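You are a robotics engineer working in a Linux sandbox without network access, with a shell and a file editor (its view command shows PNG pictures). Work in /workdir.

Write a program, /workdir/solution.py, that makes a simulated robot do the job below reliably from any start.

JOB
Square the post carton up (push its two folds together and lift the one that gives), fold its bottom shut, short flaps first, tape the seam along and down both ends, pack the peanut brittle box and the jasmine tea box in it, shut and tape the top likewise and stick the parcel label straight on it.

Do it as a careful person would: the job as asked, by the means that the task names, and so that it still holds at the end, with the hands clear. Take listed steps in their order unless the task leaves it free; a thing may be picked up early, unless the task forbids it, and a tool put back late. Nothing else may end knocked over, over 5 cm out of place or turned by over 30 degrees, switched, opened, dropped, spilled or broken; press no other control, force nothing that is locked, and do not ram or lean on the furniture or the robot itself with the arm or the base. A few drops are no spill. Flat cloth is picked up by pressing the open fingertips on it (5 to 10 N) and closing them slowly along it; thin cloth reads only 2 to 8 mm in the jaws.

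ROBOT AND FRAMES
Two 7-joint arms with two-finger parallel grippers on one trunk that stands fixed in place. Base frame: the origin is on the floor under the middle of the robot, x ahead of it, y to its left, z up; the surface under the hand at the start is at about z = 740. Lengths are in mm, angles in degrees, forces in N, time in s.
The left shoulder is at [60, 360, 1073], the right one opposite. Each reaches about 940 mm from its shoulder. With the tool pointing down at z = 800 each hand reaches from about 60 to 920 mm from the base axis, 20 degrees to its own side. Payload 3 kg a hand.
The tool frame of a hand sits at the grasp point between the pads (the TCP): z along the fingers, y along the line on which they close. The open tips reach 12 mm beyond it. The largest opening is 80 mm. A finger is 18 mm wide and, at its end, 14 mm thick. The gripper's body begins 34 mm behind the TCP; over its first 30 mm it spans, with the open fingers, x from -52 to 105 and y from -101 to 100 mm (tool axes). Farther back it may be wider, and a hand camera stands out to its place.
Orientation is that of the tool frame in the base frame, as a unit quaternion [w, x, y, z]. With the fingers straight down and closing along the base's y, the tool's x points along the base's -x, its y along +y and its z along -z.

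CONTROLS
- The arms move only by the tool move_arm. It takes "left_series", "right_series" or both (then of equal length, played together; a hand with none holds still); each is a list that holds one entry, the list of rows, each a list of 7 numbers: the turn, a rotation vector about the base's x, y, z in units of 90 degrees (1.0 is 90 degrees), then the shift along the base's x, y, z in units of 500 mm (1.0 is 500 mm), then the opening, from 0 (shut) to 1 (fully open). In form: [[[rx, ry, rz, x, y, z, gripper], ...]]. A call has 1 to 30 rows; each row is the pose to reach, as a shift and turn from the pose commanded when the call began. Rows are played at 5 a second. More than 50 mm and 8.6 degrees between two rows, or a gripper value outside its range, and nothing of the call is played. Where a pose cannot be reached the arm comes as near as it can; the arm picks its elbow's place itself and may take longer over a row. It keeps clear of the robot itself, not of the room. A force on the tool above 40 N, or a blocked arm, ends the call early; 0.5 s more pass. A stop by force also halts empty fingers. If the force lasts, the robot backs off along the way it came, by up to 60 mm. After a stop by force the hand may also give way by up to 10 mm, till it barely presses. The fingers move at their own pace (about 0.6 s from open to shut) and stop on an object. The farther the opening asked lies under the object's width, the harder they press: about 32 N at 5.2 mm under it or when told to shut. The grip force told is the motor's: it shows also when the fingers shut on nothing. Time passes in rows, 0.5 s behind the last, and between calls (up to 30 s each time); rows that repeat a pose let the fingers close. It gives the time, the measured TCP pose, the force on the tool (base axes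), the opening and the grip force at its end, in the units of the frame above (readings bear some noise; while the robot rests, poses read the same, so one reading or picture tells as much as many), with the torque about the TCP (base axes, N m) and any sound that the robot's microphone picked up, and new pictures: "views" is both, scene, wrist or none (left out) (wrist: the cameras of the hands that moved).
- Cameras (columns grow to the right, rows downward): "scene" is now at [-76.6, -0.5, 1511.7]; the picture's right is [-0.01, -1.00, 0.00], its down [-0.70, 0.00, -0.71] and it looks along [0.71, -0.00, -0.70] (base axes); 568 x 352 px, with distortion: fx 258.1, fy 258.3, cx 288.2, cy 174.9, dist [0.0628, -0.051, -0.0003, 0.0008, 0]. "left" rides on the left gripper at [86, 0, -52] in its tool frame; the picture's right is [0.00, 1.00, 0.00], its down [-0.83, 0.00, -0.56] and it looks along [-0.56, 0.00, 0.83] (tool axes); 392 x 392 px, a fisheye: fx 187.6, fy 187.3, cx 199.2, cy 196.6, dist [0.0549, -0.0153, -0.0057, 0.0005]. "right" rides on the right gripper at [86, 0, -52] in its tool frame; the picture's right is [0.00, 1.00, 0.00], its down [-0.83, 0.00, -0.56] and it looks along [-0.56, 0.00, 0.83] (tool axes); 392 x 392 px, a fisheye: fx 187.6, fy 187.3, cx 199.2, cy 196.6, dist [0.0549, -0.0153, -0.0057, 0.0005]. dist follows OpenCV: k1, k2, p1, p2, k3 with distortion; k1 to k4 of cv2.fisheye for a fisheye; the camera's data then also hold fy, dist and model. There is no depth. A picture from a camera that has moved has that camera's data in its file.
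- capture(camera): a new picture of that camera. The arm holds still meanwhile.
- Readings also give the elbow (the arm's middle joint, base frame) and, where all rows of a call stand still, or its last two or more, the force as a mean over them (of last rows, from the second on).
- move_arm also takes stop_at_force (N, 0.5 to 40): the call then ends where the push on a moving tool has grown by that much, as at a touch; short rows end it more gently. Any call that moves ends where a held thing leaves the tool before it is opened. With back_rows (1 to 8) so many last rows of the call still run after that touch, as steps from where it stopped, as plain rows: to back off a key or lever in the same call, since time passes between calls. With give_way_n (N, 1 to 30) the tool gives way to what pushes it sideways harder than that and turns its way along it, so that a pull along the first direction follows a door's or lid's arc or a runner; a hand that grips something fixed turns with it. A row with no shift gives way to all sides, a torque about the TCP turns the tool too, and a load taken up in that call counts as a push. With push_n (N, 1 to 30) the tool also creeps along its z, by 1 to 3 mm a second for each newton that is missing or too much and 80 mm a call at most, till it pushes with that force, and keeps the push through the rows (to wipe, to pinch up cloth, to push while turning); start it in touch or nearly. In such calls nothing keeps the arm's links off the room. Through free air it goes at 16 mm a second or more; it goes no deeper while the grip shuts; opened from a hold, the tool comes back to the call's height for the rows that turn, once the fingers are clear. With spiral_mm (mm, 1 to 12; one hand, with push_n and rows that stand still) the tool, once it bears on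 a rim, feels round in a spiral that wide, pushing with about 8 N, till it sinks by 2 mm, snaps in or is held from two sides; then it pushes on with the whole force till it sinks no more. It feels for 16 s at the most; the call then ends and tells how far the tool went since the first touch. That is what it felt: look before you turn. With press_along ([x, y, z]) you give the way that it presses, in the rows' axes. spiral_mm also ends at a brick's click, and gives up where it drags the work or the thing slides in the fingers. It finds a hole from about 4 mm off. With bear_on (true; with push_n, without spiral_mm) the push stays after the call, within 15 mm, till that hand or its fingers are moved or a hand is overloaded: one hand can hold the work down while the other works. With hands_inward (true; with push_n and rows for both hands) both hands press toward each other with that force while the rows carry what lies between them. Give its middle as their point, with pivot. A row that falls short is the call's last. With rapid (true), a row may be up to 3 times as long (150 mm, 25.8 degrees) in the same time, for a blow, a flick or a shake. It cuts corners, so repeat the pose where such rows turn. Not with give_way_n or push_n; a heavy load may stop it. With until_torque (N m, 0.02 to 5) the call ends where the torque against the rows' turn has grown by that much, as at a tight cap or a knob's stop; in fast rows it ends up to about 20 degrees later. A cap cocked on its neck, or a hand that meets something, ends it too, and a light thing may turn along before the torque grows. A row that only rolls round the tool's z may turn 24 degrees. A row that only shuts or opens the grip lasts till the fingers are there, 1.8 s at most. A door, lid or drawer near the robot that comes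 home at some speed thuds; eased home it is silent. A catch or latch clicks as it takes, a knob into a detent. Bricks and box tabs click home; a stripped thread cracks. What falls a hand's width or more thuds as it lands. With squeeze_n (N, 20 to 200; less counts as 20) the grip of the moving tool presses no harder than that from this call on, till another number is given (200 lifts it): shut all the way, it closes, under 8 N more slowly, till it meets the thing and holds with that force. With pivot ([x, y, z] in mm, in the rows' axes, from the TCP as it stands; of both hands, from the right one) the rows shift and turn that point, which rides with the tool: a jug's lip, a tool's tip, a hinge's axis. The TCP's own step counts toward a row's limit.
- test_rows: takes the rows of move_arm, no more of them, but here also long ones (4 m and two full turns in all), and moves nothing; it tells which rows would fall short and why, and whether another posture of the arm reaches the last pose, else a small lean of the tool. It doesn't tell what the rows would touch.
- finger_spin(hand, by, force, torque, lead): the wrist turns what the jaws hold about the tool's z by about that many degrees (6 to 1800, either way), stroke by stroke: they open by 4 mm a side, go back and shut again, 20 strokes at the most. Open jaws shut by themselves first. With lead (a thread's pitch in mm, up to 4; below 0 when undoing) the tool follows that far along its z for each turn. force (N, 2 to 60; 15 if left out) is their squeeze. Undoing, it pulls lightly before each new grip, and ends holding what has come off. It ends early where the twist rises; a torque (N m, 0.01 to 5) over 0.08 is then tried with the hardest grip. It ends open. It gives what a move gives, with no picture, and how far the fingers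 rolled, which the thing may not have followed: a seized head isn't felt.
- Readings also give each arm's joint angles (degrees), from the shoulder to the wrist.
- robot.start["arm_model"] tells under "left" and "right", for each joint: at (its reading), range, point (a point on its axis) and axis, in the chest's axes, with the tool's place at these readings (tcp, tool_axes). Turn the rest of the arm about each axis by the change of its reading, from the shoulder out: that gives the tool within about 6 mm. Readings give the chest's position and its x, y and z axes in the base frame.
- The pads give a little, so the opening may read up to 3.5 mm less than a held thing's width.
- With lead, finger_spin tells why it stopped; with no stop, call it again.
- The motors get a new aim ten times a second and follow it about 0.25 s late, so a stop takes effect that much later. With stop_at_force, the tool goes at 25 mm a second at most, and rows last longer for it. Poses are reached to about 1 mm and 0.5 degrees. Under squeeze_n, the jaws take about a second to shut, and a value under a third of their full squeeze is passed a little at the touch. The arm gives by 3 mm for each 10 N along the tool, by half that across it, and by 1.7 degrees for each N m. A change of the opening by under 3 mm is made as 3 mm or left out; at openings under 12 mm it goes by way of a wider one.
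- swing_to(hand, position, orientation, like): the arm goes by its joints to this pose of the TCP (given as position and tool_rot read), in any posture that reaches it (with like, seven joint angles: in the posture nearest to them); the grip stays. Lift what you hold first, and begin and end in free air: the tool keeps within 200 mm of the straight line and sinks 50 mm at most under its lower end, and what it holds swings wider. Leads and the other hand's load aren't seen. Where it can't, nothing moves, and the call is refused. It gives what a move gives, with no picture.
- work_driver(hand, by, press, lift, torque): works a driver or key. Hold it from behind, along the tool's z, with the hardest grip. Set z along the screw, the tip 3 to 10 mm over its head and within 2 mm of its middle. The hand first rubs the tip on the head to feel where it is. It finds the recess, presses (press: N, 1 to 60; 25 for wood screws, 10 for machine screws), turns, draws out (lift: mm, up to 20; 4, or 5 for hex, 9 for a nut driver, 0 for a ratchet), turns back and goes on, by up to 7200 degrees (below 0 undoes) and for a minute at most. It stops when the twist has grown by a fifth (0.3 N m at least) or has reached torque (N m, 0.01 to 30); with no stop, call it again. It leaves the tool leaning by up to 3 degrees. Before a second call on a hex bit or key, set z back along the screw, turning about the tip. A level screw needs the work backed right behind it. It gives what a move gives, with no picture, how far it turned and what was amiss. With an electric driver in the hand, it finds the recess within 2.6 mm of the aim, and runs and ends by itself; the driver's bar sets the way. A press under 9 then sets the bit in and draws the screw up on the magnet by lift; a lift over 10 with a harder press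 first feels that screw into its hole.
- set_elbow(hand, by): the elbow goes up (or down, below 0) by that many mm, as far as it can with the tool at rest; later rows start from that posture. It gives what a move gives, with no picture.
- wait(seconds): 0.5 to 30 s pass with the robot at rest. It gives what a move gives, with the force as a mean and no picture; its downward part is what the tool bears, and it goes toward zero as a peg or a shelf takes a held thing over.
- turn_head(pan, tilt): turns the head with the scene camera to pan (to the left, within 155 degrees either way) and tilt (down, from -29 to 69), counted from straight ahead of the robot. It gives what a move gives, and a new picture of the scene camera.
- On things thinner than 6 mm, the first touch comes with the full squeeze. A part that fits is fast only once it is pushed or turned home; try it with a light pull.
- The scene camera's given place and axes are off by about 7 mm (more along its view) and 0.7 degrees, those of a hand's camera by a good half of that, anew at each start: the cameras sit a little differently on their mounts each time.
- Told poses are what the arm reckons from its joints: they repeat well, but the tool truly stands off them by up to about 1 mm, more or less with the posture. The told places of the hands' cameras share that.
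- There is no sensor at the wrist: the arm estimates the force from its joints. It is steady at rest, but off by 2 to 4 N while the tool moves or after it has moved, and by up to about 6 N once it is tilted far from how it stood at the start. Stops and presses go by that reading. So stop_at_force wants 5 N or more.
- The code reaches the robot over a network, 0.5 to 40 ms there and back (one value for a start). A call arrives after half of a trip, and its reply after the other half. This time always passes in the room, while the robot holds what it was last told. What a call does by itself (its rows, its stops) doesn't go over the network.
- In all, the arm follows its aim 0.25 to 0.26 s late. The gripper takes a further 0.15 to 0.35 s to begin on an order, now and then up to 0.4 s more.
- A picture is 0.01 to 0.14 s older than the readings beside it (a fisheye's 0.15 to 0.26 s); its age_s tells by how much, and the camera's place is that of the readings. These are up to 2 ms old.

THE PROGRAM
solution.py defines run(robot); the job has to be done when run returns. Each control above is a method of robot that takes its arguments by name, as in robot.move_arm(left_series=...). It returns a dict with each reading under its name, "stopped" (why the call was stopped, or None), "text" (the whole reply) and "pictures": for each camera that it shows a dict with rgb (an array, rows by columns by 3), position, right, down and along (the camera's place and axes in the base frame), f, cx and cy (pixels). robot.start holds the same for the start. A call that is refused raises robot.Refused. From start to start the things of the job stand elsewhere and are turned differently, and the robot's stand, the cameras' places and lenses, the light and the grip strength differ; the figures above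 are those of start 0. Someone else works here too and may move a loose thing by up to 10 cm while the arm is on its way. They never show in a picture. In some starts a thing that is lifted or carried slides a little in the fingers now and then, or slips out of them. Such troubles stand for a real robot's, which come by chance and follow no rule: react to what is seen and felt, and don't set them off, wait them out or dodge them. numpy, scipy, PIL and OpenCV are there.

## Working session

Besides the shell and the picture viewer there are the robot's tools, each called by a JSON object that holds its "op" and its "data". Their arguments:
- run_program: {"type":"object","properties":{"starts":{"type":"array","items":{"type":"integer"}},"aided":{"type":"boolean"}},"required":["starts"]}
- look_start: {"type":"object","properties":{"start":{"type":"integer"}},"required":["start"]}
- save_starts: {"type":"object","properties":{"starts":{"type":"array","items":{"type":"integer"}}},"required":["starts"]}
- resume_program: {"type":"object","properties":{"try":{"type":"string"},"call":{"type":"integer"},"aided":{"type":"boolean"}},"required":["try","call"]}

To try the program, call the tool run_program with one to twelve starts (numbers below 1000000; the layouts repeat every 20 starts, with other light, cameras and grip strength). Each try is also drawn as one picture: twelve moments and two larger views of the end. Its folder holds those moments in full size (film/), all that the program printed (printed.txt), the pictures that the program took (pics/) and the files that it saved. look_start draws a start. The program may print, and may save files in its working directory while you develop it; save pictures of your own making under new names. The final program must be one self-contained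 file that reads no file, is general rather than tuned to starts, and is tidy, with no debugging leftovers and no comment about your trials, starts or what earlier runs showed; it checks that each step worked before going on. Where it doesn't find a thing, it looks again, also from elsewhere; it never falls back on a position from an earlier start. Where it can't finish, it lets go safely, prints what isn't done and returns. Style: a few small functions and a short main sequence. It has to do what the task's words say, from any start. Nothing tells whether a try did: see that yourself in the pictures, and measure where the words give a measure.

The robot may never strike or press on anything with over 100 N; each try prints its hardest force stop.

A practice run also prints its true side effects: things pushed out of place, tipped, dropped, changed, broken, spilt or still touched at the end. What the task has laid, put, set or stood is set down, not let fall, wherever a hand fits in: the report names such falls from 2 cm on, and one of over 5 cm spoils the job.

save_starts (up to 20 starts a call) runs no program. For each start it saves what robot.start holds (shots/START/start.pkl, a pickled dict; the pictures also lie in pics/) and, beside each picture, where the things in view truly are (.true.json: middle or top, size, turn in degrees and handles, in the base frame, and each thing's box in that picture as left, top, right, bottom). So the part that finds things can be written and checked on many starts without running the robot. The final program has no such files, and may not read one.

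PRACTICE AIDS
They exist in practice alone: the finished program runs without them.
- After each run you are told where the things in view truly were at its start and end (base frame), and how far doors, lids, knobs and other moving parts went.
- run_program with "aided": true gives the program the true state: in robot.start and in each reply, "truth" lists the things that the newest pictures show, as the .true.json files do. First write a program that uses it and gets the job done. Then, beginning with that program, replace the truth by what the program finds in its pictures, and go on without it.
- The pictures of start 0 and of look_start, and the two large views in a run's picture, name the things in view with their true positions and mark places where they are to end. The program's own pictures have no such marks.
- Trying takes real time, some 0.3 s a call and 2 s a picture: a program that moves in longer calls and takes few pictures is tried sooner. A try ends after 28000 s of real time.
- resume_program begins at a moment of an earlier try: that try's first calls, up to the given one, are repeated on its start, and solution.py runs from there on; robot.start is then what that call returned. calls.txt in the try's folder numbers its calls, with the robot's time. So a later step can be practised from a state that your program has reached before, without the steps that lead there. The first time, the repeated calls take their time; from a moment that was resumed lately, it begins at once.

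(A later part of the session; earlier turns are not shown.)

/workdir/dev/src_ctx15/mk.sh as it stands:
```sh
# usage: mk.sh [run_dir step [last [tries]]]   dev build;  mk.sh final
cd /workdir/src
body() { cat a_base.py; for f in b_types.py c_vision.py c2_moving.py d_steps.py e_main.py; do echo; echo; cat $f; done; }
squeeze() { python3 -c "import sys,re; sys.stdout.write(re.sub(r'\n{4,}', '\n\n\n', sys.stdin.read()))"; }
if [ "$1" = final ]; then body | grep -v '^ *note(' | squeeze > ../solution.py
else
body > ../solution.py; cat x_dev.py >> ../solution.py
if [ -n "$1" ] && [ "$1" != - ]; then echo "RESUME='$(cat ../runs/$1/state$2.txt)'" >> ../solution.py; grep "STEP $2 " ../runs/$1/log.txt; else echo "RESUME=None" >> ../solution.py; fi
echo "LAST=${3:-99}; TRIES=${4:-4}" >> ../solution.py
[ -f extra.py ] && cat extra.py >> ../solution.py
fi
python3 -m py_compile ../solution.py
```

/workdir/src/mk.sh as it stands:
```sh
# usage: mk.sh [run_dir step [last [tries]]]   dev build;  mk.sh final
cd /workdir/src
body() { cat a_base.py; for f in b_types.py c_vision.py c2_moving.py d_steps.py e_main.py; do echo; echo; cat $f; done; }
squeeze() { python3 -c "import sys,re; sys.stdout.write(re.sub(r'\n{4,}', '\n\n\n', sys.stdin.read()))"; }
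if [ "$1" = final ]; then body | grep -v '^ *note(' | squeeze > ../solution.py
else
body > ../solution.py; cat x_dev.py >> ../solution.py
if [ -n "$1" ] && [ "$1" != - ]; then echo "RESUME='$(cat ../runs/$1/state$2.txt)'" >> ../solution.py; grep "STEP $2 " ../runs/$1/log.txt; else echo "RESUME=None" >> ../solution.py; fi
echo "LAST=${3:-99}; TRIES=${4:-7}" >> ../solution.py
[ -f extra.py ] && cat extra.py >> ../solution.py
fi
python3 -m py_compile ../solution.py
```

```bash
cd /workdir/src; cat c2_moving.py e_main.py x_dev.py
```

```text
# ---------------------------------------------------------------- moving about

def overhand(hand, pose):
    """A plain posture, elbow up, for a pose with the fingers more or less down."""
    side = 1 if hand == "left" else -1
    shoulder = -bearing(pose[0] - SHOULDER[hand])
    return [side * shoulder, 15, 0, 110, 0, 60, (side * (shoulder + bearing(pose[1][:, 1]) - 90) + 209) % 360 - 209]


def stretch(hand, pose):
    """How far the wrist is from the shoulder."""
    return norm(pose[0] - pose[1][:, 2] * 210 - SHOULDER[hand])


def within_reach(hand, pose):
    """The pose, drawn toward the shoulder at its height if it is too far for the arm."""
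    return shifted(pose, unit((SHOULDER[hand] - pose[0]) * (1, 1, 0)) * max(0, stretch(hand, pose) - 745))


def at_height(pose, height):
    return shifted(pose, Z * (height - pose[0][2]))


def park(arms, *hands):
    for hand in hands:
        if norm(arms.pose[hand][0] - PARKED[hand][0]) > 5:
            if arms.pose[hand][0][2] < CLEAR:
                arms.move(**{hand: at_height(arms.pose[hand], CLEAR)})
            arms.swing(hand, PARKED[hand], POSTURE[hand + " parked"])


def set_down(arms, hand, grasp):
    """Lowers what the hand holds till it stands, and lets go."""
    arms.go(step=20, **{hand: opened(shifted(grasp, Z * 15), None)})
    arms.move(step=3, stop_at_force=6, **{hand: opened(shifted(grasp, -Z * 5), None)})
    arms.grip(hand, grasp[2])


def back_off(arms):
    """Leaves the hands empty and out of the way."""
    arms.state = arms.robot.wait(seconds=1)
    for hand in "right", "left":
        if hand in arms.taken and arms.holds(hand):
            grasp, posture = arms.taken[hand]
            hanging = hand == "right" and arms.pose[hand][1][2, 2] > -0.5
            height = max(arms.pose[hand][0][2], 1220 if hanging else 1000)
            arms.move(step=25, **{hand: within_reach(hand, at_height(arms.pose[hand], height))})
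            arms.swing(hand, opened(at_height(grasp, max(1000, grasp[0][2] + 40)), None), posture)
            set_down(arms, hand, grasp)
        arms.taken.pop(hand, None)
        if arms.pose[hand][0][2] < CLEAR:
            arms.move(step=10, **{hand: shifted(arms.pose[hand], -arms.pose[hand][1][:, 2] * 40)})
        park(arms, hand)


def leaning(along, angle):
    """Fingers down and closing along a line; the hand leans to the right of it, which raises its camera."""
    return turn(along, angle) @ tool(-Z, along)


def from_side(along, side, pitch):
    """Pointing across the carton from its left (side 1) or right (-1), pitched down, the camera below."""
    return tool(-Z * sin(pitch) - np.cross(Z, along) * side * cos(pitch), along * side)


def pitched(ahead):
    """Closing vertically, and pitched to keep the hand's body off the table."""
    return tool(ahead - Z, Z)


def overlook(hand, point, roll=0):
    """A pose within reach from which the hand's camera looks down at a point of the floor plan."""
    way = (point - SHOULDER[hand])[:2]
    ahead, left = heading(bearing(way))
    back = max(130, norm(way) - 540)
    sight = ahead * back - Z * 320
    rotation = turn(sight, roll) @ turn(left, 24 - bearing((320, back))) @ tool(-Z, left)
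    return put(LENS, rotation, point + Z * TABLE - sight, 80)


def room(pose, others):
    """How near the lowest points of the hand come to the other things."""
    rail = [(x, y, -34) for x in (-20, 20) for y in range(-100, 101, 10)]
    fingers = [(x, side * (pose[2] / 2 + y), z) for x in (-9, 9) for side in (-1, 1)
               for y, z in ((14, 12), (19, -2), (32, -20))]
    bracket = [(x, y, -40) for x in (-52, 60, 100) for y in (-16, 0, 16)]
    wrist = [(44 * cos(a), 44 * sin(a), -105) for a in range(0, 360, 30)]
    points = pose[0] + np.array(rail + fingers + bracket + wrist) @ pose[1].T
    return min(other.gap(points) for other in others)


# ---------------------------------------------------------------- looking

TABLE_MIDDLE, TABLE_REACH = vec(650, -150), 650
CARTON_YAWS = range(-45, 46, 5)
LOOSE = vec(30, 30, 15)                                 # how far a fit may stray from its guess in x, y and yaw
GRIP, ROLLER = vec(-33, -17, 0), vec(141.5, -50.5, 0)   # in the gun's frame: x to its head, z up as it lies
NOSE = vec(-186, -45, 29)                               # its foremost lower corner, in the frame of the hand on it
HANDLE = 22.0                                           # its width


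def gun_grasp(gun):
    return gun.middle + turn(Z, gun.yaw) @ GRIP + Z * (TABLE + 29), turn(Z, gun.yaw) @ DOWN, 50


class Eyes:
    """Finds things with the cameras and remembers where it saw them last."""

    def __init__(self, arms):
        self.arms, self.grey, self.mount = arms, {}, {}
        self.things, self.places, self.gun_home = {}, {}, None
        self.front = self.leaflet = None                # the lines that bound the free part of the table
        self.flat = self.ended = self.box = None        # the carton lying, on its end and standing

    def picture(self, camera):
        picture = self.arms.picture(camera)
        picture["axes"] = np.array([picture[axis] for axis in ("right", "down", "along")])
        picture["left hand"] = self.arms.pose["left"][0]
        if camera not in self.grey:
            self.grey[camera] = table_grey(picture)
        return remounted(dict(picture, rgb=picture["rgb"] / self.grey[camera]), self.mount.get(camera, np.zeros(6)))

    def overview(self):
        park(self.arms, *HANDS)
        return self.picture("scene")

    def view(self, hand, pose, like=None):
        """The hand camera's picture from a pose."""
        self.arms.rise(hand, min(CLEAR, pose[0][2]) - 60)
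        position, rotation, _ = self.arms.pose[hand]
        if norm(pose[0] - position) > 300 or Rotation.from_matrix(pose[1] @ rotation.T).magnitude() > 0.5:
            self.arms.swing(hand, pose, like or overhand(hand, pose))
        self.arms.go(hold=2, **{hand: pose})
        return self.picture(hand)

    def from_above(self, height, x, y, yaw):
        along, across = heading(yaw)
        return self.view("right", (vec(x, y, height) - across * 70, leaning(along, 20), 80), POSTURE["above"])

    def find(self, name, shape, colour, guess, spread, yaws, look):
        """Looks from near at where a thing should be; if it is not there, searches the table and looks again, at last
        from other places."""
        for aside in (0, 0), (0, 0), (0, -90), (80, 0), (-70, -60):
            values, share = locate(look(*guess[:2] + aside, guess[2]), shape, colour, guess, spread, 130, yaws)
            if share > 0.55 and norm(values[:2] - guess[:2]) < 40:
                return values
            if share <= 0.55:
                anywhere = np.r_[TABLE_MIDDLE, guess[2:]]
                values, share = locate(self.overview(), shape, colour, anywhere, spread, TABLE_REACH, yaws)
            if share > 0.55:
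                guess = values
        raise Failed("the %s is not to be seen" % name)

    def calibrate(self):
        """The flat carton shows how each camera sits on its mount."""
        self.mount = {}
        self.arms.state = self.arms.robot.turn_head(pan=-10, tilt=47)
        mount, place = {}, vec(30, 30, 10, 0.1)
        anywhere = vec(*TABLE_MIDDLE, 0, 2)
        flat, _ = locate(self.overview(), lying_shape, "card", anywhere, place, TABLE_REACH, CARTON_YAWS)
        for hand in HANDS:              # a camera's first picture gives its grey
            self.picture(hand)
        for camera in "right", "left", "scene":
            if camera == "scene":
                pictures, slack = [self.overview()], (5, 5, 9, 0.6, 0.6, 0.6)
            else:
                pictures = [self.view(camera, overlook(camera, vec(*flat[:2], 0), roll)) for roll in (-70, 0, 70)]
                slack = 3, 3, 5, 0.3, 0.3, 0.3
                park(self.arms, camera)
            if camera == "right":
                flat, _ = locate(pictures[1], lying_shape, "card", flat, place, 130, CARTON_YAWS)
            mount[camera], flat, share = calibrate(pictures, flat, np.r_[place, slack])
            if share < 0.7:
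                raise Failed("the flat carton is not to be seen")
            place = np.full(4, 0.1)
        self.mount, self.flat = mount, flat

    def survey(self):
        scene = self.overview()
        self.front = edge_across(scene, np.arange(250, 580, 3), np.arange(-400, 250, 5), (0.5, 0.9))
        self.leaflet = edge_across(scene, np.arange(660, 1020, 3), np.arange(-420, -120, 5), (0.85, 1.15))
        for name, kind in KINDS.items():
            (x, y, yaw), share = locate(scene, partial(placed, kind.blocks), kind.colour, vec(*TABLE_MIDDLE, 0),
                                        LOOSE, TABLE_REACH, kind.yaws)
            self.things[name] = Thing(vec(x, y, 0), yaw, kind.size)
            if share < 0.6:
                self.thing(name)

    def thing(self, name):
        def look(x, y, yaw):
            thing = Thing(vec(x, y, 0), yaw, kind.size)
            if name == GUN:
                return self.view("right", shifted(gun_grasp(thing), Z * 240))
            return self.view("left", overlook("left", thing.middle))

        kind, last = KINDS[name], self.things[name]
        x, y, yaw = self.find(name, partial(placed, kind.blocks), kind.colour, vec(*last.middle[:2], last.yaw),
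                              LOOSE, kind.yaws, look)
        self.things[name] = Thing(vec(x, y, 0), yaw, kind.size)
        return self.things[name]

    def obstacles(self, *but):
        """The blocks that the loose things and the label's feeder take up."""
        parts = {LABEL: [(0, 0, (114, 76, 75.5)), (26, 0, (120, 118, 75.5))],
                 GUN: [(-89, -17, (128, 24, 45)), (34, 10, (98, 98, 58)), (115, -35, (80, 56, 58))]}
        return [Thing(thing.middle + turn(Z, thing.yaw) @ (x, y, 0), thing.yaw, size)
                for name, thing in self.things.items() if name not in but
                for x, y, size in parts.get(name, [(0, 0, thing.size)])]

    def lying(self):
        """The middle, yaw and skew of the carton on its side."""
        self.flat = self.find("carton", lying_shape, "card", self.flat, vec(30, 30, 10, 10),
                              CARTON_YAWS, partial(self.from_above, 1050))
        return vec(*self.flat[:2], 0), self.flat[2], self.flat[3]

    def on_end(self):
        """The middle, yaw and left flap's angle of the carton on its end."""
        self.ended = self.find("carton", on_end_shape, "card", vec(*self.ended[:3], 0, 0, 0, 0),
                               vec(30, 30, 10, 5, 5, 5, 5), CARTON_YAWS, partial(self.from_above, 1120))
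        return vec(*self.ended[:2], 0), self.ended[2], self.ended[3]

    def standing(self, expected=None):
        box = self.box = expected or self.box
        guess = vec(*box.middle[:2], box.yaw, box.skew, *box.flaps)
        stiffness = 5 if min(box.flaps[:2]) > 75 else 1
        spread = np.r_[30, 30, 10, vec(3, 10, 10, 10, 10) / stiffness]
        x, y, yaw, skew, *flaps = self.find("carton", partial(standing_shape, box.hinge), "card", guess, spread,
                                            box.yaw + np.arange(-40, 41, 4), partial(self.from_above, box.hinge + 215))
        self.box = Carton(vec(x, y, 0), yaw, box.hinge, skew, tuple(flaps))
        return self.box

    def on_carton(self, name, height):
        """Where a thing lies in or on the carton (x, y, yaw in its frame), or None."""
        kind, box = KINDS[name], self.box
        blocks = kind.blocks + np.outer((1, 0, 0, 0), Z * height)
        guess = vec(*box.middle[:2], 0)
        for aside in -90, 70:
            picture = self.from_above(box.hinge + 215, *box.at(aside, 0, 0)[:2], box.yaw)
            (x, y, yaw), share = locate(picture, partial(placed, blocks), kind.colour, guess, LOOSE, 90, kind.yaws)
            x, y, _ = (vec(x, y, 0) - box.middle) @ turn(Z, box.yaw)
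            if share > 0.5 and abs(x) < LENGTH / 2 and abs(y) < WIDTH / 2:
                return x, y, yaw - box.yaw
        return None

    def taped(self):
        """Whether tape, which is redder than the card beside it, runs all along the seam and down both ends."""
        def redness(x, z, *offsets):
            points = [[box.at(end * x, offset + y, z) for y in range(-14, 15)] for offset in offsets]
            r, g, b = colours_at(picture, np.array(points)).mean(axis=(0, 1))
            return r * r / (g * b)

        if min(self.box.flaps) < 75:
            return False
        box = self.standing(self.box.folded(left=90, right=90))
        for end in -1, 1:
            picture = self.view("right", (box.at(end * 130, 0, 200), tool(-Z, -end * box.across), 80))
            spots = [(x, 2) for x in range(10, 101, 15)] + [(END + 2, -12), (END + 2, -29)]
            note("taped", end, [round(float(redness(*s, 0) / redness(*s, -48, 48)), 2) for s in spots + [(END + 2, -49)]])
            if any(redness(*spot, 0) < 1.15 * redness(*spot, -48, 48) for spot in spots):
                return False
        return True

    def handle_distance(self):
        """How far the gun's handle is from the right camera, going by how wide it looks."""
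        picture = self.picture("right")
        window = grid(np.arange(-8, 9, 2), np.arange(-30, 30, 0.1), 40) @ self.arms.measured("right")[1].T
        r, g, _ = colours_at(picture, picture["position"] + window).T
        return 40 * HANDLE / max(1, np.median(np.sum(r > 1.8 * g, axis=1)) / 10)


# ---------------------------------------------------------------- choosing places

def slabs(*rectangles):
    """Points that fill level rectangles (x from, x to, y from, y to, height)."""
    def span(low, high):
        return np.linspace(low, high, (high - low) // 25 + 2)

    return np.vstack([grid(span(x0, x1), span(y0, y1), TABLE + z).reshape(-1, 3) for x0, x1, y0, y1, z in rectangles])


# What the carton and the hands sweep round the place where it is squared up, and round the one where it is packed.
SQUARING = slabs((-126, 126, -187, 187, 0), (-15, 15, -210, 279, 10), (-15, 15, -253, 295, 45),
                 (-100, 100, -221, 221, 47), (-15, 15, -260, 305, 62))
WORKING = slabs((-125, 125, -90, 90, 0), (-320, -100, 0, 103, 47), (-180, 20, 0, 158, 64), (-85, -55, -175, 175, 47))


def roomiest(eyes, sweep, wished, yaw, margins):
    """The place (middle, yaw) near the wished one where a sweep is clear of all things. The margins to be kept besides
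    follow from its distances to the robot, the table's edge, the leaflet that stands at the back and the shoulders."""
    obstacles, sweep = eyes.obstacles(), sweep @ turn(Z, yaw).T

    def cost(middle):
        x, y, _ = middle
        gaps = [other.gap(middle + sweep) for other in obstacles]
        gaps += margins(x, x - np.polyval(eyes.front, y), np.polyval(eyes.leaflet, y - 60) - x,
                        *(norm((middle - SHOULDER[hand])[:2]) for hand in HANDS))
        return sum(min(gap - 12, 0) ** 2 for gap in gaps) + norm(middle - wished) / 2

    return min(wished + grid(np.arange(-130, 71, 10), np.arange(-100, 131, 10), 0).reshape(-1, 3), key=cost), yaw


def squaring_place(eyes):
    return roomiest(eyes, SQUARING, vec(600, -290, 0), 0,
                    lambda robot, edge, leaflet, left, right: [edge - 70, leaflet - 136, 885 - left])


def working_place(eyes, behind):
    """A place for the standing carton that leaves the gun that much room between its middle and the leaflet."""
    def margins(robot, edge, leaflet, left, right):
        return [robot - 523, edge - 100, leaflet - behind, 830 - left, right - 482]

    middle, yaw = roomiest(eyes, WORKING, vec(595, -240, 0), 7, margins)
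    return middle, yaw + np.clip((585 - middle[0]) / 8, 0, 6)   # near the robot, the right elbow needs the seam turned


# ---------------------------------------------------------------- the job

def persist(arms, step, tries=7):
    """Whether a step worked. Each step begins with a look at how things stand, so it can be tried again."""
    for attempt in range(tries + 1):
        try:
            if attempt:
                back_off(arms)
            if attempt < tries:
                step()
                return True
        except (Failed, arms.robot.Refused, cv2.error) as trouble:
            print("Backing off:", trouble)
    return False


def job(arms, eyes):
    """The steps, in their order."""
    places = eyes.places
    return [
        ("look round", lambda: (eyes.calibrate(), eyes.survey())),
        ("move the gun out of the way", lambda: move_gun(arms, eyes, at_work=True)),
        ("make room for the work", lambda: clear_space(arms, eyes)),
        ("square the carton up", lambda: square_up(arms, eyes)),
        ("stand it bottom up", lambda: stand_up(arms, eyes, places["bottom"])),
        ("shut and tape the bottom", lambda: seal(arms, eyes, places["bottom"])),
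        ("roll the carton onto its end", lambda: roll_onto_end(arms, eyes, places["top"])),
        ("stand it upright", lambda: tip_upright(arms, eyes, (places["top"][0], PACKING_YAW))),
        ("spread its flaps", lambda: spread_flaps(arms, eyes)),
        ("pack the " + PEANUT, lambda: pack(arms, eyes, PEANUT, BOARD)),
        ("pack the " + TEA, lambda: pack(arms, eyes, TEA, BOARD + KINDS[PEANUT].size[2])),
        ("raise the flaps", lambda: raise_flaps(arms, eyes)),
        ("turn the carton for taping", lambda: recentre(arms, eyes, places["top"])),
        ("shut and tape the top", lambda: seal(arms, eyes, places["top"])),
        ("put the gun back", lambda: move_gun(arms, eyes, at_work=False)),
        ("take the label", lambda: take_label(arms, eyes)),
        ("stick it on", lambda: stick_label(arms, eyes)),
        ("press it down", lambda: press_label(arms, eyes)),
        ("clear the hands", lambda: park(arms, *HANDS)),
    ]


def run(robot):
    arms = Arms(robot)
    steps = job(arms, Eyes(arms))
    while steps and persist(arms, steps[0][1]):
        del steps[0]
    if steps:
        print("Not done:", "; ".join(name for name, _ in steps))


# ================================================================ development harness
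import pickle, base64, traceback, time
np.set_printoptions(precision=1, suppress=True, linewidth=200)
NC=[0]; TRUTH={}; G={}; _print=print
def log(*a): _print('#%d'%NC[0],*a,file=open('log.txt','a'))
def print(*a): log(*a); _print('#%d'%NC[0],*[str(x)[:170] for x in a])
MODEL={'left': {'at': [-55.2, 20.85, 11.04, 97.83, -4.43, 61.74, -42.72], 'range': [[-164.0, 164.0], [-99.0, 99.0], [-164.0, 164.0], [6.0, 174.0], [-164.0, 164.0], [-33.0, 179.0], [-209.0, 119.0]], 'point': [[60.0, 360.0, 0.0], [60.0, 360.0, 0.0], [124.2, 452.3, 295.3], [180.3, 505.5, 266.5], [452.9, 766.3, 157.2], [452.9, 766.3, 157.2], [517.5, 826.0, 50.2]], 'axis': [[0.0, 0.0, -1.0], [-0.8212, 0.5707, 0.0], [-0.2031, -0.2922, -0.9345], [-0.7038, 0.7071, -0.0681], [-0.6467, -0.5981, 0.4733], [-0.679, 0.7341, -0.0001], [-0.0003, -0.0001, 1.0]], 'slides': [False, False, False, False, False, False, False], 'tcp': [517.6, 826.0, -49.8], 'tool_axes': [[-1.0, -0.0008, -0.0003], [-0.0008, 1.0, 0.0001], [0.0003, 0.0001, -1.0]]}, 'right': {'at': [11.96, 11.13, 4.69, 118.99, -1.18, 49.95, 17.31], 'range': [[-164.0, 164.0], [-99.0, 99.0], [-164.0, 164.0], [6.0, 174.0], [-164.0, 164.0], [-33.0, 179.0], [-209.0, 119.0]], 'point': [[60.0, -360.0, 0.0], [60.0, -360.0, 0.0], [119.7, -347.4, 310.1], [197.2, -324.1, 294.2], [528.9, -222.4, 110.1], [528.9, -222.4, 110.1], [612.9, -196.2, 3.1]], 'axis': [[0.0, 0.0, 1.0], [-0.2072, 0.9783, 0.0], [0.1888, 0.04, 0.9812], [-0.285, 0.9584, 0.0158], [0.7306, 0.2278, -0.6437], [-0.2977, 0.9547, 0.0], [-0.0002, -0.0001, -1.0]], 'slides': [False, False, False, False, False, False, False], 'tcp': [612.9, -196.2, -96.9], 'tool_axes': [[-1.0, -0.0002, 0.0002], [-0.0002, 1.0, -0.0001], [-0.0002, -0.0001, -1.0]]}}
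class Spy:
    def __init__(s,r):
        s.r=r; s.start=r.start; s.Refused=r.Refused
        if 'arm_model' not in s.start: s.start['arm_model']=MODEL
        for t in r.start.get('truth') or []: TRUTH[t['name']]=t
    def __getattr__(s,n):
        def f(**k):
            NC[0]+=1; r=getattr(s.r,n)(**k)
            for t in r.get('truth') or []: TRUTH[t['name']]=dict(t,call=NC[0])
            if 'left_joint angles' in r:
                I=lambda k:[int(x) for x in r[k]]
                open('joints.txt','a').write('%d %s L %s %s F%s w%.1f R %s %s F%s w%.1f %s %s\n'%(NC[0],n,I('left_joint angles'),I('left_position'),I('left_wrist_force'),r['left_grip_width'],I('right_joint angles'),I('right_position'),I('right_wrist_force'),r['right_grip_width'],(r.get('stopped') or '')[:60],[v for k,v in r.items() if 'sound' in k] or ''))
            return r
        return f
def fresh(): return {n:t for n,t in TRUTH.items() if t.get('call',0)>=NC[0]}
def note(tag,*a):
    arms=G['arms']
    if tag in('gun','goods'):
        h='right' if tag=='gun' else 'left'; arms.picture(h); g=fresh().get('red tape gun' if tag=='gun' else a[0]); p,R=arms.measured(h)
        log(tag,g and ((vec(*g['centre'])-p)@R,g.get('tilt')),arms.width(h),arms.state[h+'_gripper_force'])
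    elif not a:
        arms.picture('left'); g=fresh().get(LABEL,{}); log(tag,arms.pose['left'][0],[g.get(k) for k in('centre','yaw','tilt','foot_top_z','size')],arms.state['left_wrist_force'],arms.width('left'))
    else: log(tag,*a)
_locate,_calibrate,_persist=locate,calibrate,persist
def locate(picture,shape,colour,guess,*a):
    v,q=_locate(picture,shape,colour,guess,*a); T=fresh(); t=''
    n={'yellow':PEANUT,'green':TEA,'red':'red tape gun','white':LABEL}.get(colour)
    if n in T: t=vec(*T[n]['centre'][:2],T[n]['yaw'])
    if not n:
        t=[T[k].get('top',T[k].get('centre'))[:2]+[T[k].get('yaw')] for k in('post carton inside','post carton') if k in T][:1]
        t+=[round(x['now']) for k,x in sorted(T.items()) if k.endswith(('bottom' if len(v)==8 and shape.args[0]>900 else 'top')+' flap') and len(v)>4]
    log('  see',colour,picture['model'][:4],v,'%.2f'%q,t); return v,q
def calibrate(*a):
    r=_calibrate(*a); log('  cal',r[0],r[1],'%.2f'%r[2]); return r
def run(robot):
    arms=G['arms']=Arms(Spy(robot)); eyes=Eyes(arms); first=0
    if RESUME:
        first,state,pose,NC[0]=pickle.loads(base64.b64decode(RESUME)); eyes.__dict__.update(state); arms.pose=pose
        eyes.gun_home=eyes.gun_home and Thing(*eyes.gun_home)
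        for k in 'things','box':
            v=getattr(eyes,k); setattr(eyes,k,{n:Thing(*t) for n,t in v.items()} if k=='things' else v and Carton(*v))
    for k,(name,step) in enumerate(job(arms,eyes)):
        if k<first: continue
        if k>LAST: break
        st={n:v for n,v in eyes.__dict__.items() if n!='arms'}; st['things']={n:tuple(t) for n,t in st['things'].items()}; st['box']=st['box'] and tuple(st['box']); st['gun_home']=st['gun_home'] and tuple(st['gun_home'])
        open('state%d.txt'%k,'w').write(base64.b64encode(pickle.dumps((k,st,arms.pose,NC[0]))).decode()); log('STEP',k,name)
        try:
            if not _persist(arms,step,TRIES): print('NOT DONE',name); return
        except Exception as e:
            print('NOT DONE',name,repr(e)); log(traceback.format_exc()); return
    print('DONE',arms.state['time_s'])
```

```bash
cd /workdir/src; sed -n 1,420p d_steps.py
```

```text
# ---------------------------------------------------------------- squaring up

def slide(arms, start, goal):
    """Drags the flat carton under two fingertips. A place is (middle, yaw)."""
    def hands(place, height):
        ahead, left = heading(place[1])
        return {hand: (place[0] + spot + Z * (TABLE + height), tool(-Z, ahead), 0)
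                for hand, spot in zip(HANDS, (left * 165 - ahead * nearer, -left * 130))}

    nearer = np.clip(stretch("left", (start[0] + heading(start[1])[1] * 165 + Z * TABLE, DOWN)) - 755, 0, 90)
    arms.go(**hands(start, 130))
    arms.go(step=20, **hands(start, 32))
    arms.go(step=4, hold=2, **hands(start, 19))
    arms.go(step=8, swivel=2, hold=2, **hands(goal, 19))
    arms.go(step=20, **hands(goal, 120))


def raise_walls(arms, middle, yaw):
    """Pushes the folds together, lifts the right one and bends the walls past square so that they stay up."""
    ahead, left = heading(yaw)
    upright = tool(-Z, ahead)
    by_left = middle + left * 200 + Z * (TABLE + 14), upright, 0
    by_right = middle - left * 201 + Z * (TABLE + 15), upright, 0
    arms.go(left=shifted(by_left, Z * 90), right=shifted(by_right, Z * 90))
    arms.go(left=shifted(by_left, Z * 10), right=shifted(by_right, Z * 10), step=20)
    arms.go(left=by_left, right=by_right, step=4, hold=1)
    arms.touch("right", shifted(by_right, left * 40), 7)
    arms.go(left=shifted(by_left, -left * 12), right=shifted(arms.pose["right"], left * 12 + Z * 12), step=3, hold=2)

    def heel(angle):        # the left fold moves right as the walls rise, which makes room for the left hand
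        return middle + left * (191 - min(80, WIDTH * (1 - cos(angle)))) + Z * (TABLE + BOARD)

    def crest(angle):       # the right fold
        return heel(angle) - left * (LENGTH + WIDTH * cos(angle) + BOARD * sin(angle)) + Z * WIDTH * sin(angle)

    def stop(angle, press=0):           # beside the left fold
        lean = np.interp(angle, [42, 72], [0, 28])
        inward, up = lean / 3 * cos(angle) - BOARD * sin(angle) + press, lean / 3 * sin(angle) - 0.5
        return put((-9, 0, TIP), turn(ahead, -lean) @ upright, heel(angle) - left * inward + Z * up)

    def anchor(angle, press=0):         # on the foot of the left wall
        wall, outward = Z * sin(angle) - left * cos(angle), Z * cos(angle) + left * sin(angle)
        point = heel(angle) + wall * 12 + outward * (BOARD - press)
        return put((-9, 0, TIP), turn(ahead, -np.interp(angle, [40, 70], [0, 30])) @ upright, point)

    def lifter(angle, press=0):
        return put((9, 0, TIP), upright, crest(angle) + left * press - Z * 3)

    def fork(angle, press=0, away=0):   # the open fingers stand astride the right fold
        away += max(0, 14 * (np.tan(np.radians(max(0, angle - 90))) - np.tan(np.radians(12))))
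        point = crest(angle) + left * (70 / cos(12) - away) + Z * (BOARD - press)
        return put((0, 35, TIP), tool(left * sin(12) - Z * cos(12), left), point, 70)

    def squeeze(angle):
        return np.interp(angle, [8, 20, 40], [12, 3, 2])

    def weight(angle):
        return np.interp(angle, [16, 30, 60, 72, 100, 115], [0, -2, -2, 4, 4, 0])

    angles = [6, 8, 10, 13, 16, 20, 25, 30, 35, 40, 45, 50, 55, 58]
    arms.go(left=[stop(a, squeeze(a)) for a in angles], right=[lifter(a, squeeze(a)) for a in angles], step=7, hold=1)
    angles = np.linspace(52, 16, 8)
    arms.go(left=[stop(a) for a in angles], right=[lifter(a) for a in angles])
    arms.go(left=[shifted(stop(16), left * 2 + Z * 12), anchor(14, -3), anchor(14, 1)], step=6, hold=1)
    off, on = lifter(16, -12), fork(11, 0, 14)
    arms.go(right=[off, shifted(off, Z * 90), shifted(on, Z * 90), shifted(on, Z * 30)])
    arms.go(right=[on, fork(11)], step=6)
    angles = np.r_[np.linspace(15, 55, 11), np.linspace(59, 73, 5)]
    arms.go(left=[anchor(a, 1.5) for a in angles], right=[fork(a, weight(a)) for a in angles], step=6, hold=1)
    angles = np.linspace(76, 93, 6)
    arms.go_through(left=[shifted(anchor(73, 1.5), left * 85 * (cos(73) - cos(a))) for a in angles],
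                    right=[fork(a, weight(a)) for a in angles], step=5, hold=1)
    p, r, _ = arms.pose["left"]
    arms.go(left=[(p + left * 10 + Z * 40, r, 0), (p + left * 30 + Z * 130, upright, 0),
                  (p + left * 150 + Z * 250, upright, 0)], step=30)
    for _ in range(2):
        arms.go(right=[fork(a, weight(a)) for a in np.linspace(96, 133, 10)], step=7, hold=10)
        arms.go(right=[fork(a, np.interp(a, [100, 130], [-2, 0])) for a in np.linspace(130, 92, 8)], hold=1)
    easing = [fork(a, np.interp(a, [84, 90], [-8, -4])) for a in np.linspace(90, 75, 6)]
    arms.go(right=easing + [fork(75, -60, 10)], hold=1, step=10)


def square_up(arms, eyes):
    place = squaring_place(eyes)
    for _ in range(4):
        middle, yaw, skew = eyes.lying()
        if skew > 65:
            return
        if norm(middle - place[0]) > 12 or abs(yaw - place[1]) > 3:
            slide(arms, (middle, yaw), place)
            eyes.flat = vec(*place[0][:2], place[1], skew)
        else:
            raise_walls(arms, middle, yaw)
            eyes.flat = vec(*middle[:2], yaw, 86)
        park(arms, "left")
    raise Failed("the carton's walls do not stand")


def pinch_flap(arms, pinch, hover, like):
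    arms.swing("left", shifted(pinch, hover), like)
    arms.go(left=[shifted(pinch, -pinch[1][:, 2] * 45), pinch], step=15)
    arms.take("left", "flap", 1.5, 7)


def set_carton_down(arms, pose):
    arms.go(left=shifted(pose, Z * 12), step=20)
    arms.touch("left", shifted(pose, -Z * 12), 5)
    arms.grip("left", 32)
    park(arms, "left")


def stand_up(arms, eyes, goal):
    """Takes the lying carton by its upper flap and stands it bottom up at the goal (middle, yaw)."""
    middle, yaw, skew = eyes.lying()
    ahead, left = heading(yaw)
    edge = middle - left * WIDTH / 2 * cos(skew) - ahead * (DEPTH / 2 + FLAP) + Z * (TABLE + 5.5 + WIDTH * sin(skew))
    hold = tool(turn(Z, -15) @ ahead, Z)
    point = edge + ahead * 10
    park(arms, "right")
    pinch_flap(arms, (point, hold, 40), -hold[:, 2] * 60 + Y * 60 + Z * 80, POSTURE["pinch"])
    along, across = heading(goal[1])
    quarter = goal[1] + 90 - yaw
    rim = goal[0] + across * SIDE + along * WIDTH / 2 * cos(skew) + Z * (TABLE + 2 * FLAP + DEPTH - 10)

    def tipped(point, angle, swung):
        return point, turn(Z, swung) @ turn(left, angle) @ hold, 0

    arms.go(left=[tipped(point + Z * 40, 0, 0), tipped(point + Z * 150 + left * 30, 25, 0),
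                  tipped(point + Z * 210 + left * 60, 60, 20), tipped(rim + Z * 90, 90, quarter)])
    set_carton_down(arms, tipped(rim, 90, quarter))
    eyes.standing(Carton(*goal, BOTTOM_UP, 85))


def recentre(arms, eyes, goal):
    """Carries the carton by its upright left flap to the goal, unless it stands there."""
    def by_flap(box, opening):
        return box.at(0, SIDE, FLAP - 10), tool(box.along * sin(15) - Z * cos(15), box.across), opening

    box = eyes.standing()
    if norm(box.middle - goal[0]) < 10 and abs(box.yaw - goal[1]) < 4:
        return box
    park(arms, "right")
    pinch_flap(arms, by_flap(box, 50), Z * 70, POSTURE["rim"])
    placed_box = box._replace(middle=goal[0], yaw=goal[1])
    arms.go(left=shifted(by_flap(box, 0), Z * 12), step=6)
    set_carton_down(arms, by_flap(placed_box, 0))
    return eyes.standing(placed_box.folded(left=0))


# ---------------------------------------------------------------- folding an end shut

HOLDING = 22                        # N with which the left hand holds the carton while it is taped


def crease_short(arms, box, end):
    """Rolls a short flap (end 1: far, -1: near) over under a fingertip on its edge."""
    rotation = leaning(box.along, 20)

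    def on_edge(angle, lift=0):
        point = box.at(end * (END - FLAP * sin(angle)), 10, FLAP * cos(angle) + 1.5 * sin(angle) - SHORT_DROP + lift)
        return put((-9, -end * 47, TIP), rotation, point, 80)

    arms.go(right=on_edge(0, 50))
    arms.go(right=on_edge(0, 9), step=20)
    felt = arms.touch("right", on_edge(0, -10)) - 12
    arms.go(right=[on_edge(a, felt * cos(a)) for a in np.linspace(0, 93, 16)], hold=2)
    arms.go(right=[on_edge(a, felt * cos(a)) for a in np.linspace(93, 40, 6)] + [on_edge(37, 60)], hold=1)


def overbend_short(arms, box, end):
    """Presses a creased short flap into the carton, so that it springs back less."""
    rotation = tool(-Z * cos(10) - box.along * end * sin(10), box.along)

    def on_face(angle, lift=0):
        radius, spot = (43, 54) if angle < 80 else (29, 40)
        point = box.at(end * (END - radius * sin(angle) + 1.75 * cos(angle)), 0,
                       radius * cos(angle) + 1.75 * sin(angle) - SHORT_DROP + lift)
        return put((0, -end * spot, TIP), rotation, point, 80)

    arms.go(right=on_face(48, 100))
    arms.go(right=on_face(48, 6), step=20)
    arms.go(right=[on_face(a) for a in np.linspace(48, 126, 14)], hold=5)
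    arms.go(right=[on_face(a) for a in np.linspace(126, 60, 10)], hold=1)
    arms.go(right=on_face(60, 110))


def fold_left_flap(arms, box):
    """The long flaps jam on raised short ones, so the right hand keeps those down until the left flap traps them."""
    def on_shorts(lift):
        return put((-9, 0, TIP), leaning(box.along, 20), box.at(0, 4, lift - SHORT_DROP), 80)

    def on_edge(angle, lift=0, away=0):
        point = box.at(-92, SIDE - FLAP * sin(angle) + away, FLAP * cos(angle) + 1.75 * sin(angle) + lift)
        return put((9, 47, TIP - 10), from_side(box.along, 1, np.interp(angle, [45, 85], [0, 25])), point, 80)

    start = box.flaps[0]
    arms.swing("left", on_edge(start, 70, 90), POSTURE["fold"])
    arms.go(right=on_shorts(130))
    arms.go(right=on_shorts(42), step=15)
    arms.go(right=on_shorts(1), step=5, hold=2)
    arms.go(left=[on_edge(start, 30), on_edge(start, 10)], step=20)
    felt = arms.touch("left", on_edge(start, -10)) - 12.5
    arms.go(left=[on_edge(a, np.interp(a, [15, 35], [felt, 0])) for a in np.arange(start, 44, 3)], hold=2)
    arms.go(right=[on_shorts(30), on_shorts(160)], step=12)
    arms.go(left=[on_edge(a) for a in np.linspace(45, 91, 12)], hold=2)
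    arms.go(left=[on_edge(a) for a in np.linspace(90, 30, 9)] + [on_edge(30, 40, 40), on_edge(30, 120, 160)])


def fold_right_flap(arms, box):
    def on_edge(angle, lift=0):
        point = box.at(0, FLAP * sin(angle) - SIDE, FLAP * cos(angle) + 1.75 * sin(angle) + lift)
        return put((np.interp(angle, [60, 90], [0, -3]), 0, TIP), leaning(box.along, 20), point, 80)

    start = box.flaps[1]
    arms.go(right=on_edge(start, 50))
    arms.go(right=on_edge(start, 12), step=15)
    felt = arms.touch("right", on_edge(start, -8)) - 11
    angles = np.arange(start, 91, 4)
    arms.go(right=[on_edge(a, np.interp(a, [15, 35, 80, 90], [felt, -1, 0, 2])) for a in angles], hold=2)
    arms.go(right=[on_edge(a) for a in np.linspace(90, 30, 9)] + [on_edge(30, 80)])


def hold_seam(arms, box):
    """The left hand presses both long flaps shut at the near end."""
    def astride(lift, opening):
        rotation = tool(box.along * sin(50) - Z * cos(50), box.across)
        return put((9, 0, TIP), rotation, box.at(-65, 0, 1.75 + lift), opening)

    arms.swing("left", shifted(astride(130, 76), -box.along * 60), POSTURE["hold seam"])
    arms.go(left=astride(80, 76))
    arms.go(left=astride(55, 76), step=15)
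    arms.go(left=[astride(*a) for a in ((40, 70), (30, 56), (20, 46), (10, 40), (2, 40), (-5, 40))], step=4, hold=2)
    arms.bear_down("left", HOLDING)
    if arms.pose["left"][0][2] > astride(5, 40)[0][2]:
        raise Failed("the flaps do not lie flat")


def shut(arms, eyes, goal):
    """Folds the flaps that still stand, the short ones first, and leaves the left hand holding them down."""
    def stands(flap):
        return eyes.box.flaps[FLAPS.index(flap)] < 22

    def check(flap, **angles):
        eyes.standing(eyes.box.folded(**angles))
        if stands(flap):
            raise Failed("the %s flap still stands" % flap)

    eyes.standing()
    if stands("left"):
        for flap, end in ("near", -1), ("far", 1):
            if stands(flap):
                crease_short(arms, eyes.box, end)
                check(flap, **{flap: 47})
        for flap, end in ("near", -1), ("far", 1):
            overbend_short(arms, eyes.box, end)
            check(flap, **{flap: 66})
        fold_left_flap(arms, recentre(arms, eyes, goal))
        check("left", left=44, near=85, far=85)
    if stands("right"):
        fold_right_flap(arms, eyes.box)
        check("right", left=40, right=45)
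    hold_seam(arms, eyes.box)
    return eyes.standing(eyes.box.folded(left=90, right=90, near=90, far=90))


# ---------------------------------------------------------------- taping

def take_gun(arms, eyes):
    gun = eyes.thing(GUN)
    arms.go(right=shifted(gun_grasp(gun), Z * 50))
    arms.go(right=gun_grasp(gun), step=5, stop_at_force=12)
    arms.take("right", GUN, 18, 26)
    eyes.gun_home = eyes.gun_home or gun
    return gun


def gun_place(eyes, at_work):
    """Where the gun was found; during the work farther right, if it would be in the carton's way there."""
    home = eyes.gun_home or eyes.things[GUN]
    return home._replace(middle=home.middle - Y * 170) if at_work and home.middle[1] > -500 else home


def lay_gun_down(arms, eyes, place):
    set_down(arms, "right", gun_grasp(place))
    eyes.things[GUN] = place


def move_gun(arms, eyes, at_work):
    """Lays the gun in its place, unless it lies there."""
    def misplaced():
        gun, place = eyes.thing(GUN), gun_place(eyes, at_work)
        return norm(gun.middle - place.middle) > 20 or abs(gun.yaw - place.yaw) > 10

    if misplaced():
        gun, place = take_gun(arms, eyes), gun_place(eyes, at_work)
        arms.rise("right", 810, step=6)
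        arms.go(right=[opened(at_height(gun_grasp(place._replace(yaw=yaw)), 810), 0)
                       for yaw in ((gun.yaw + place.yaw) / 2, place.yaw)], step=20, swivel=5)
        lay_gun_down(arms, eyes, place)
        if misplaced():
            raise Failed("the gun does not lie in its place")


def gun_pose(box, sag, x, z, slope):
    """The right hand's pose with the roller's axis at that place and the gun pointing at that slope."""
    head = -box.along * cos(slope) + Z * sin(slope)
    gun = np.column_stack([head, np.cross(-box.across, head), -box.across])
    return box.at(x, 0, z) + gun @ (GRIP - ROLLER), gun @ turn(Y, -sag) @ DOWN, 0


def tilting(box, gun, lowest):
    """The poses that turn a lying gun head down beside the carton, with its nose low over the table."""
    (start, flat, _), (end, steep, _) = gun_grasp(gun), shifted(gun_pose(box, 0, 20, 0, -100), -box.across * 170)
    whole, poses = Rotation.from_matrix(steep @ flat.T).as_rotvec(), []
    for t in np.linspace(0, 1, 12):
        rotation = Rotation.from_rotvec(whole * t).as_matrix() @ flat
        height = TABLE + np.interp(t, [0.45, 0.8], [lowest, 30]) - (rotation @ NOSE)[2]
        poses.append(within_reach("right", at_height((start + (end - start) * t ** 2, rotation, 0), height)))
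    return poses


def bring_gun(arms, eyes, box):
    """Holds the gun head down behind the far wall. Returns the angle by which it has sagged in the jaws on the way.
    Weak jaws cannot hold it level, so the table bears its nose until it is steep."""
    gun = take_gun(arms, eyes)
    lying = eyes.handle_distance()
    if arms.pose["left"][0][2] > box.hinge + 60:
        raise Failed("the left hand had to leave the seam for a look")
    arms.go(right=tilting(box, gun, 1), step=30, swivel=6)
    note("gun")
    arms.go(right=[shifted(gun_pose(box, 0, 60, 50, -100), -box.across * 140), gun_pose(box, 0, 138, 50, -100)],
            step=30)
    arms.go(right=gun_pose(box, 0, 138, -54, -100), step=10, hold=1, stop_at_force=15)
    sag = bearing((LENS[0], lying - eyes.handle_distance()))
    note("sag", lying, sag)
    if abs(sag) > 9:
        raise Failed("the gun has slid in the fingers")
    return sag


def hold_side(arms, box):
    """The left hand leaves the seam to the gun and bears on the flap beside it."""
    def beside(lift):
        return put((9, 0, TIP), from_side(box.along, 1, 45), box.at(10, 60, 1.75 + lift), 80)

    held = arms.pose["left"]
    arms.go(left=[shifted(held, Z * 20 - box.along * 20), shifted(held, Z * 90 - box.along * 60 + box.across * 140)],
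            step=20)
    arms.swing("left", shifted(beside(70), box.across * 90), POSTURE["hold side"])
    arms.go(left=beside(10), step=20)
    arms.go(left=beside(-5), step=2, hold=1)
    arms.bear_down("left", HOLDING)


def tape(arms, eyes, box):
    """Up the far wall, along the seam, down the near wall, and cut. The gun gives sideways, the more the weaker the
    jaws are, so the roller's path lies inside the carton's outline. It goes wide round the near corner, where it would
    jam, and feels for the near wall. The gun points straight at that wall, or the push would twist it in the jaws."""
    def roll(path, step, hold=1):
        arms.go_through(HOLDING, right=[gun_at(*point) for point in path], step=step, swivel=2, hold=hold)

    gun_at = partial(gun_pose, box, bring_gun(arms, eyes, box))
    deepest = np.interp(arms.state["right_gripper_force"], [22, 36], [102, 112])
    upward = (134, -54, -100), (119, -54, -100), (113, -45, -103), (107, -28, -110), (103, -6, -110), (102, 6, -110)
    roll([(max(x, deepest), z, slope) for x, z, slope in upward] + [(97, 10.5, -110), (70, 9, -118)], step=4)
    hold_side(arms, box)
    roll([(0, 6, -130), (-95, 5, -137), (-110, 8, -139), (-124, 12, -148), (-135, 4, -165)], step=5, hold=0)
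    arms.move(right=gun_at(-138, -9, -178), step=5, swivel=2, hold=1)       # as far as the robot's body lets it
    wall = -105 - arms.touch("right", gun_at(-105, -9, -178))
    note("wall", wall)
    roll([(wall + 5, -9, -178), (wall + 9, -56, -168)], step=3)
    roll([(wall + 5, -57, -138), (wall + 3, -57, -127)], step=40)
    roll([(wall - 30, -58, -127)], step=4, hold=0)
    place = gun_place(eyes, True)
    arms.go(right=[shifted(gun_at(-150, -45, -115), -box.across * 140), *tilting(box, place, 15)[::-1]],
            step=30, swivel=6)
    note("gun")
    lay_gun_down(arms, eyes, place)
    arms.go(left=shifted(arms.pose["left"], Z * 60 + box.across * 40), step=20)
    park(arms, "left")


def seal(arms, eyes, goal):
    move_gun(arms, eyes, at_work=True)
    if not eyes.taped():
        tape(arms, eyes, shut(arms, eyes, goal))
        if not eyes.taped():
            raise Failed("the tape has not taken")


# ---------------------------------------------------------------- turning over

def both(poses):
    """Turns a list of poses of both hands into a list for each hand."""
    return {hand: [pose[hand] for pose in poses] for hand in HANDS}


def roll_onto_end(arms, eyes, goal):
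    """Clamps the long walls between the hands and rolls the carton onto its far end."""
    def hands(point, yaw, roll=0, gap=-7.0):
        along, across = heading(yaw)
        return {hand: put((0, 0, TIP), turn(across, roll) @ from_side(along, side, 0),
                          point + across * side * (WIDTH / 2 + BOARD + gap), 44) for hand, side in zip(HANDS, (1, -1))}

    def rolled(roll):
        level = (start + (end - start) * roll / 90) * vec(1, 1, 0)
        point = level + Z * (TABLE + 183.5 * sin(roll) + 152 * cos(roll) + 18)
        return hands(point, box.yaw + (goal[1] - box.yaw) * roll / 90, roll)

    box, along = eyes.standing(), heading(goal[1])[0]
    start, end = box.at(-70, 0, -25), goal[0] + along * 57 + Z * (TABLE + 183.5)
    for hand, pose in hands(start + Z * 150, box.yaw, gap=50).items():
        arms.swing(hand, pose, POSTURE[hand + " clamp"])
    arms.go(step=25, **hands(start, box.yaw, gap=14))
    arms.go(step=3, hold=1, **hands(start, box.yaw))
    arms.go(step=12, swivel=4, **both([rolled(a) for a in range(0, 91, 10)]))
    arms.go(step=3, hold=1, **hands(end, goal[1], 90))
    arms.go(step=4, **hands(end, goal[1], 90, 14))
    arms.go(**both([hands(end + Z * 20, goal[1], 90, 40), hands(end + Z * 170, goal[1], 90, 70)]))
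    park(arms, *HANDS)
```

```bash
cd /workdir/dev; cat views.sh gunset.py sub.py brief.sh; ls ../runs/134_start239 ../runs/135_start249
```

```text
# views.sh RUN STEP: pictures of a fallen gun
cat > /workdir/src/extra.py <<EOF
def job(arms,eyes):
    def exp():
        arms.pose={h:(*arms.measured(h),80) for h in HANDS}; back_off(arms)
        P=[eyes.from_above(1120,x,y,0) for x,y in ((600,-120),(700,-330),(450,-330),(450,-560),(650,-560))]
        pickle.dump((P,TRUTH.get('red tape gun')),open('views.pkl','wb'))
    for k in range($2): yield 'a',None
    yield 'exp',exp
EOF
cd /workdir/src; sh mk.sh $1 $2 99 1; rm extra.py
import sys,glob,re,json,pickle,base64,numpy as np
from PIL import Image
sys.path.insert(0,'/workdir')
def load(f,grey=None,mount=None):
    import solution as S
    p=json.load(open(f[:-4]+'.json')); p['rgb']=np.array(Image.open(f).convert('RGB'))
    p['position']=np.array(p['position']); p['axes']=np.array([p[a] for a in('right','down','along')]); p['left hand']=np.array([380,330,1120.])
    if grey is None: grey=S.table_grey(p)
    return S.remounted(dict(p,rgb=p['rgb']/grey),np.zeros(6) if mount is None else mount)
def state(d,k=1):
    return pickle.loads(base64.b64decode(open(d+'/state%d.txt'%k).read()))[1]
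def pics(d):
    calls=[int(l.split()[0]) for l in open(d+'/calls.txt') if l.split()[-1] in('capture','turn_head')]
    fs=[f for f in sorted(glob.glob(d+'/pics/*.png')) if not f.split('/')[-1].startswith('000_')]
    return dict(zip(calls,fs)) if len(calls)==len(fs) else None
def cases(pat):
    for d in sorted(glob.glob(pat)):
        try: st=state(d); P=pics(d)
        except Exception: continue
        if not P: continue
        for l in open(d+'/log.txt'):
            m=re.match(r'#(\d+)\s+see (?:gun|red) (\w+) \[(.*?)\] (\S+) \[(.*?)\]',l)
            if m and int(m[1]) in P:
                cam='right' if m[2]=='fish' else 'scene'
                yield d,int(m[1]),P[int(m[1])],st['grey'][cam],st['mount'][cam],np.array(m[3].split(),float),float(m[4]),np.array(m[5].split(),float)
if __name__=='__main__':
    import solution as S
    C=list(cases('runs/12[0-6]_start*')); print(len(C))
    im=Image.new('RGB',(392*4,392*2)); 
    for i,c in enumerate([c for c in C if 'right' in c[2]][::31][:8]):
        p=load(*c[2:5]); r,g,b=np.moveaxis(p['rgb']+.02,-1,0); w=(r-b)/(r+b); h=(g-b)/np.maximum(r-b,.01)
        o=np.uint8(np.clip(p['rgb']*110,0,255)); o[(w>.15)&(h<.25)&(r>.15)]=(0,255,255); im.paste(Image.fromarray(o),(392*(i%4),392*(i//4)))
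        x,y,yaw=c[7]; T=lambda q:np.array([x,y,740])+np.array(q)@S.turn(S.Z,yaw).T
        col=S.colours_at(p,T([[(34+a,10+0*a,57) for a in range(0,56,2)]]))[0]; print(np.round((col[:,1]-col[:,2])/(col[:,0]-col[:,2]),2))
    im.save('/tmp/m.png')
def sub(f,*pairs):
    s=open('/workdir/src/'+f).read()
    for a,b in zip(pairs[::2],pairs[1::2]):
        assert s.count(a)==1,(f,a,s.count(a)); s=s.replace(a,b)
    open('/workdir/src/'+f,'w').write(s)
cd /workdir; for d in runs/$1_*; do echo -n "${d##*start}: "; grep -h " gun (" $d/log.txt | head -1 | awk '{printf "grip %s ",$NF}'; grep -h " wall \|taped" $d/log.txt | sed 's/np.float64//g; s/[],]//g' | awk '{ if ($2=="taped") {m=9; for(i=5;i<=NF;i++) if($i<m) m=$i; printf "t%.2f ",m} else printf "w%.0f ",$3}'; grep -h " label (" $d/log.txt | tail -1 | sed 's/np.float64//g; s/\(\.[0-9]\)[0-9]*/\1/g' | cut -d' ' -f3- | tr '\n' ' '; grep -h "passed" $d/joints.txt | awk '{printf "stop@%s ",$1}'; echo; done
../runs/134_start239:
calls.txt
film
film.png
joints.txt
log.txt
pics
printed.txt
solution.py
state13.txt
views.pkl

../runs/135_start249:
calls.txt
film
film.png
joints.txt
log.txt
pics
printed.txt
solution.py
state13.txt
views.pkl
```

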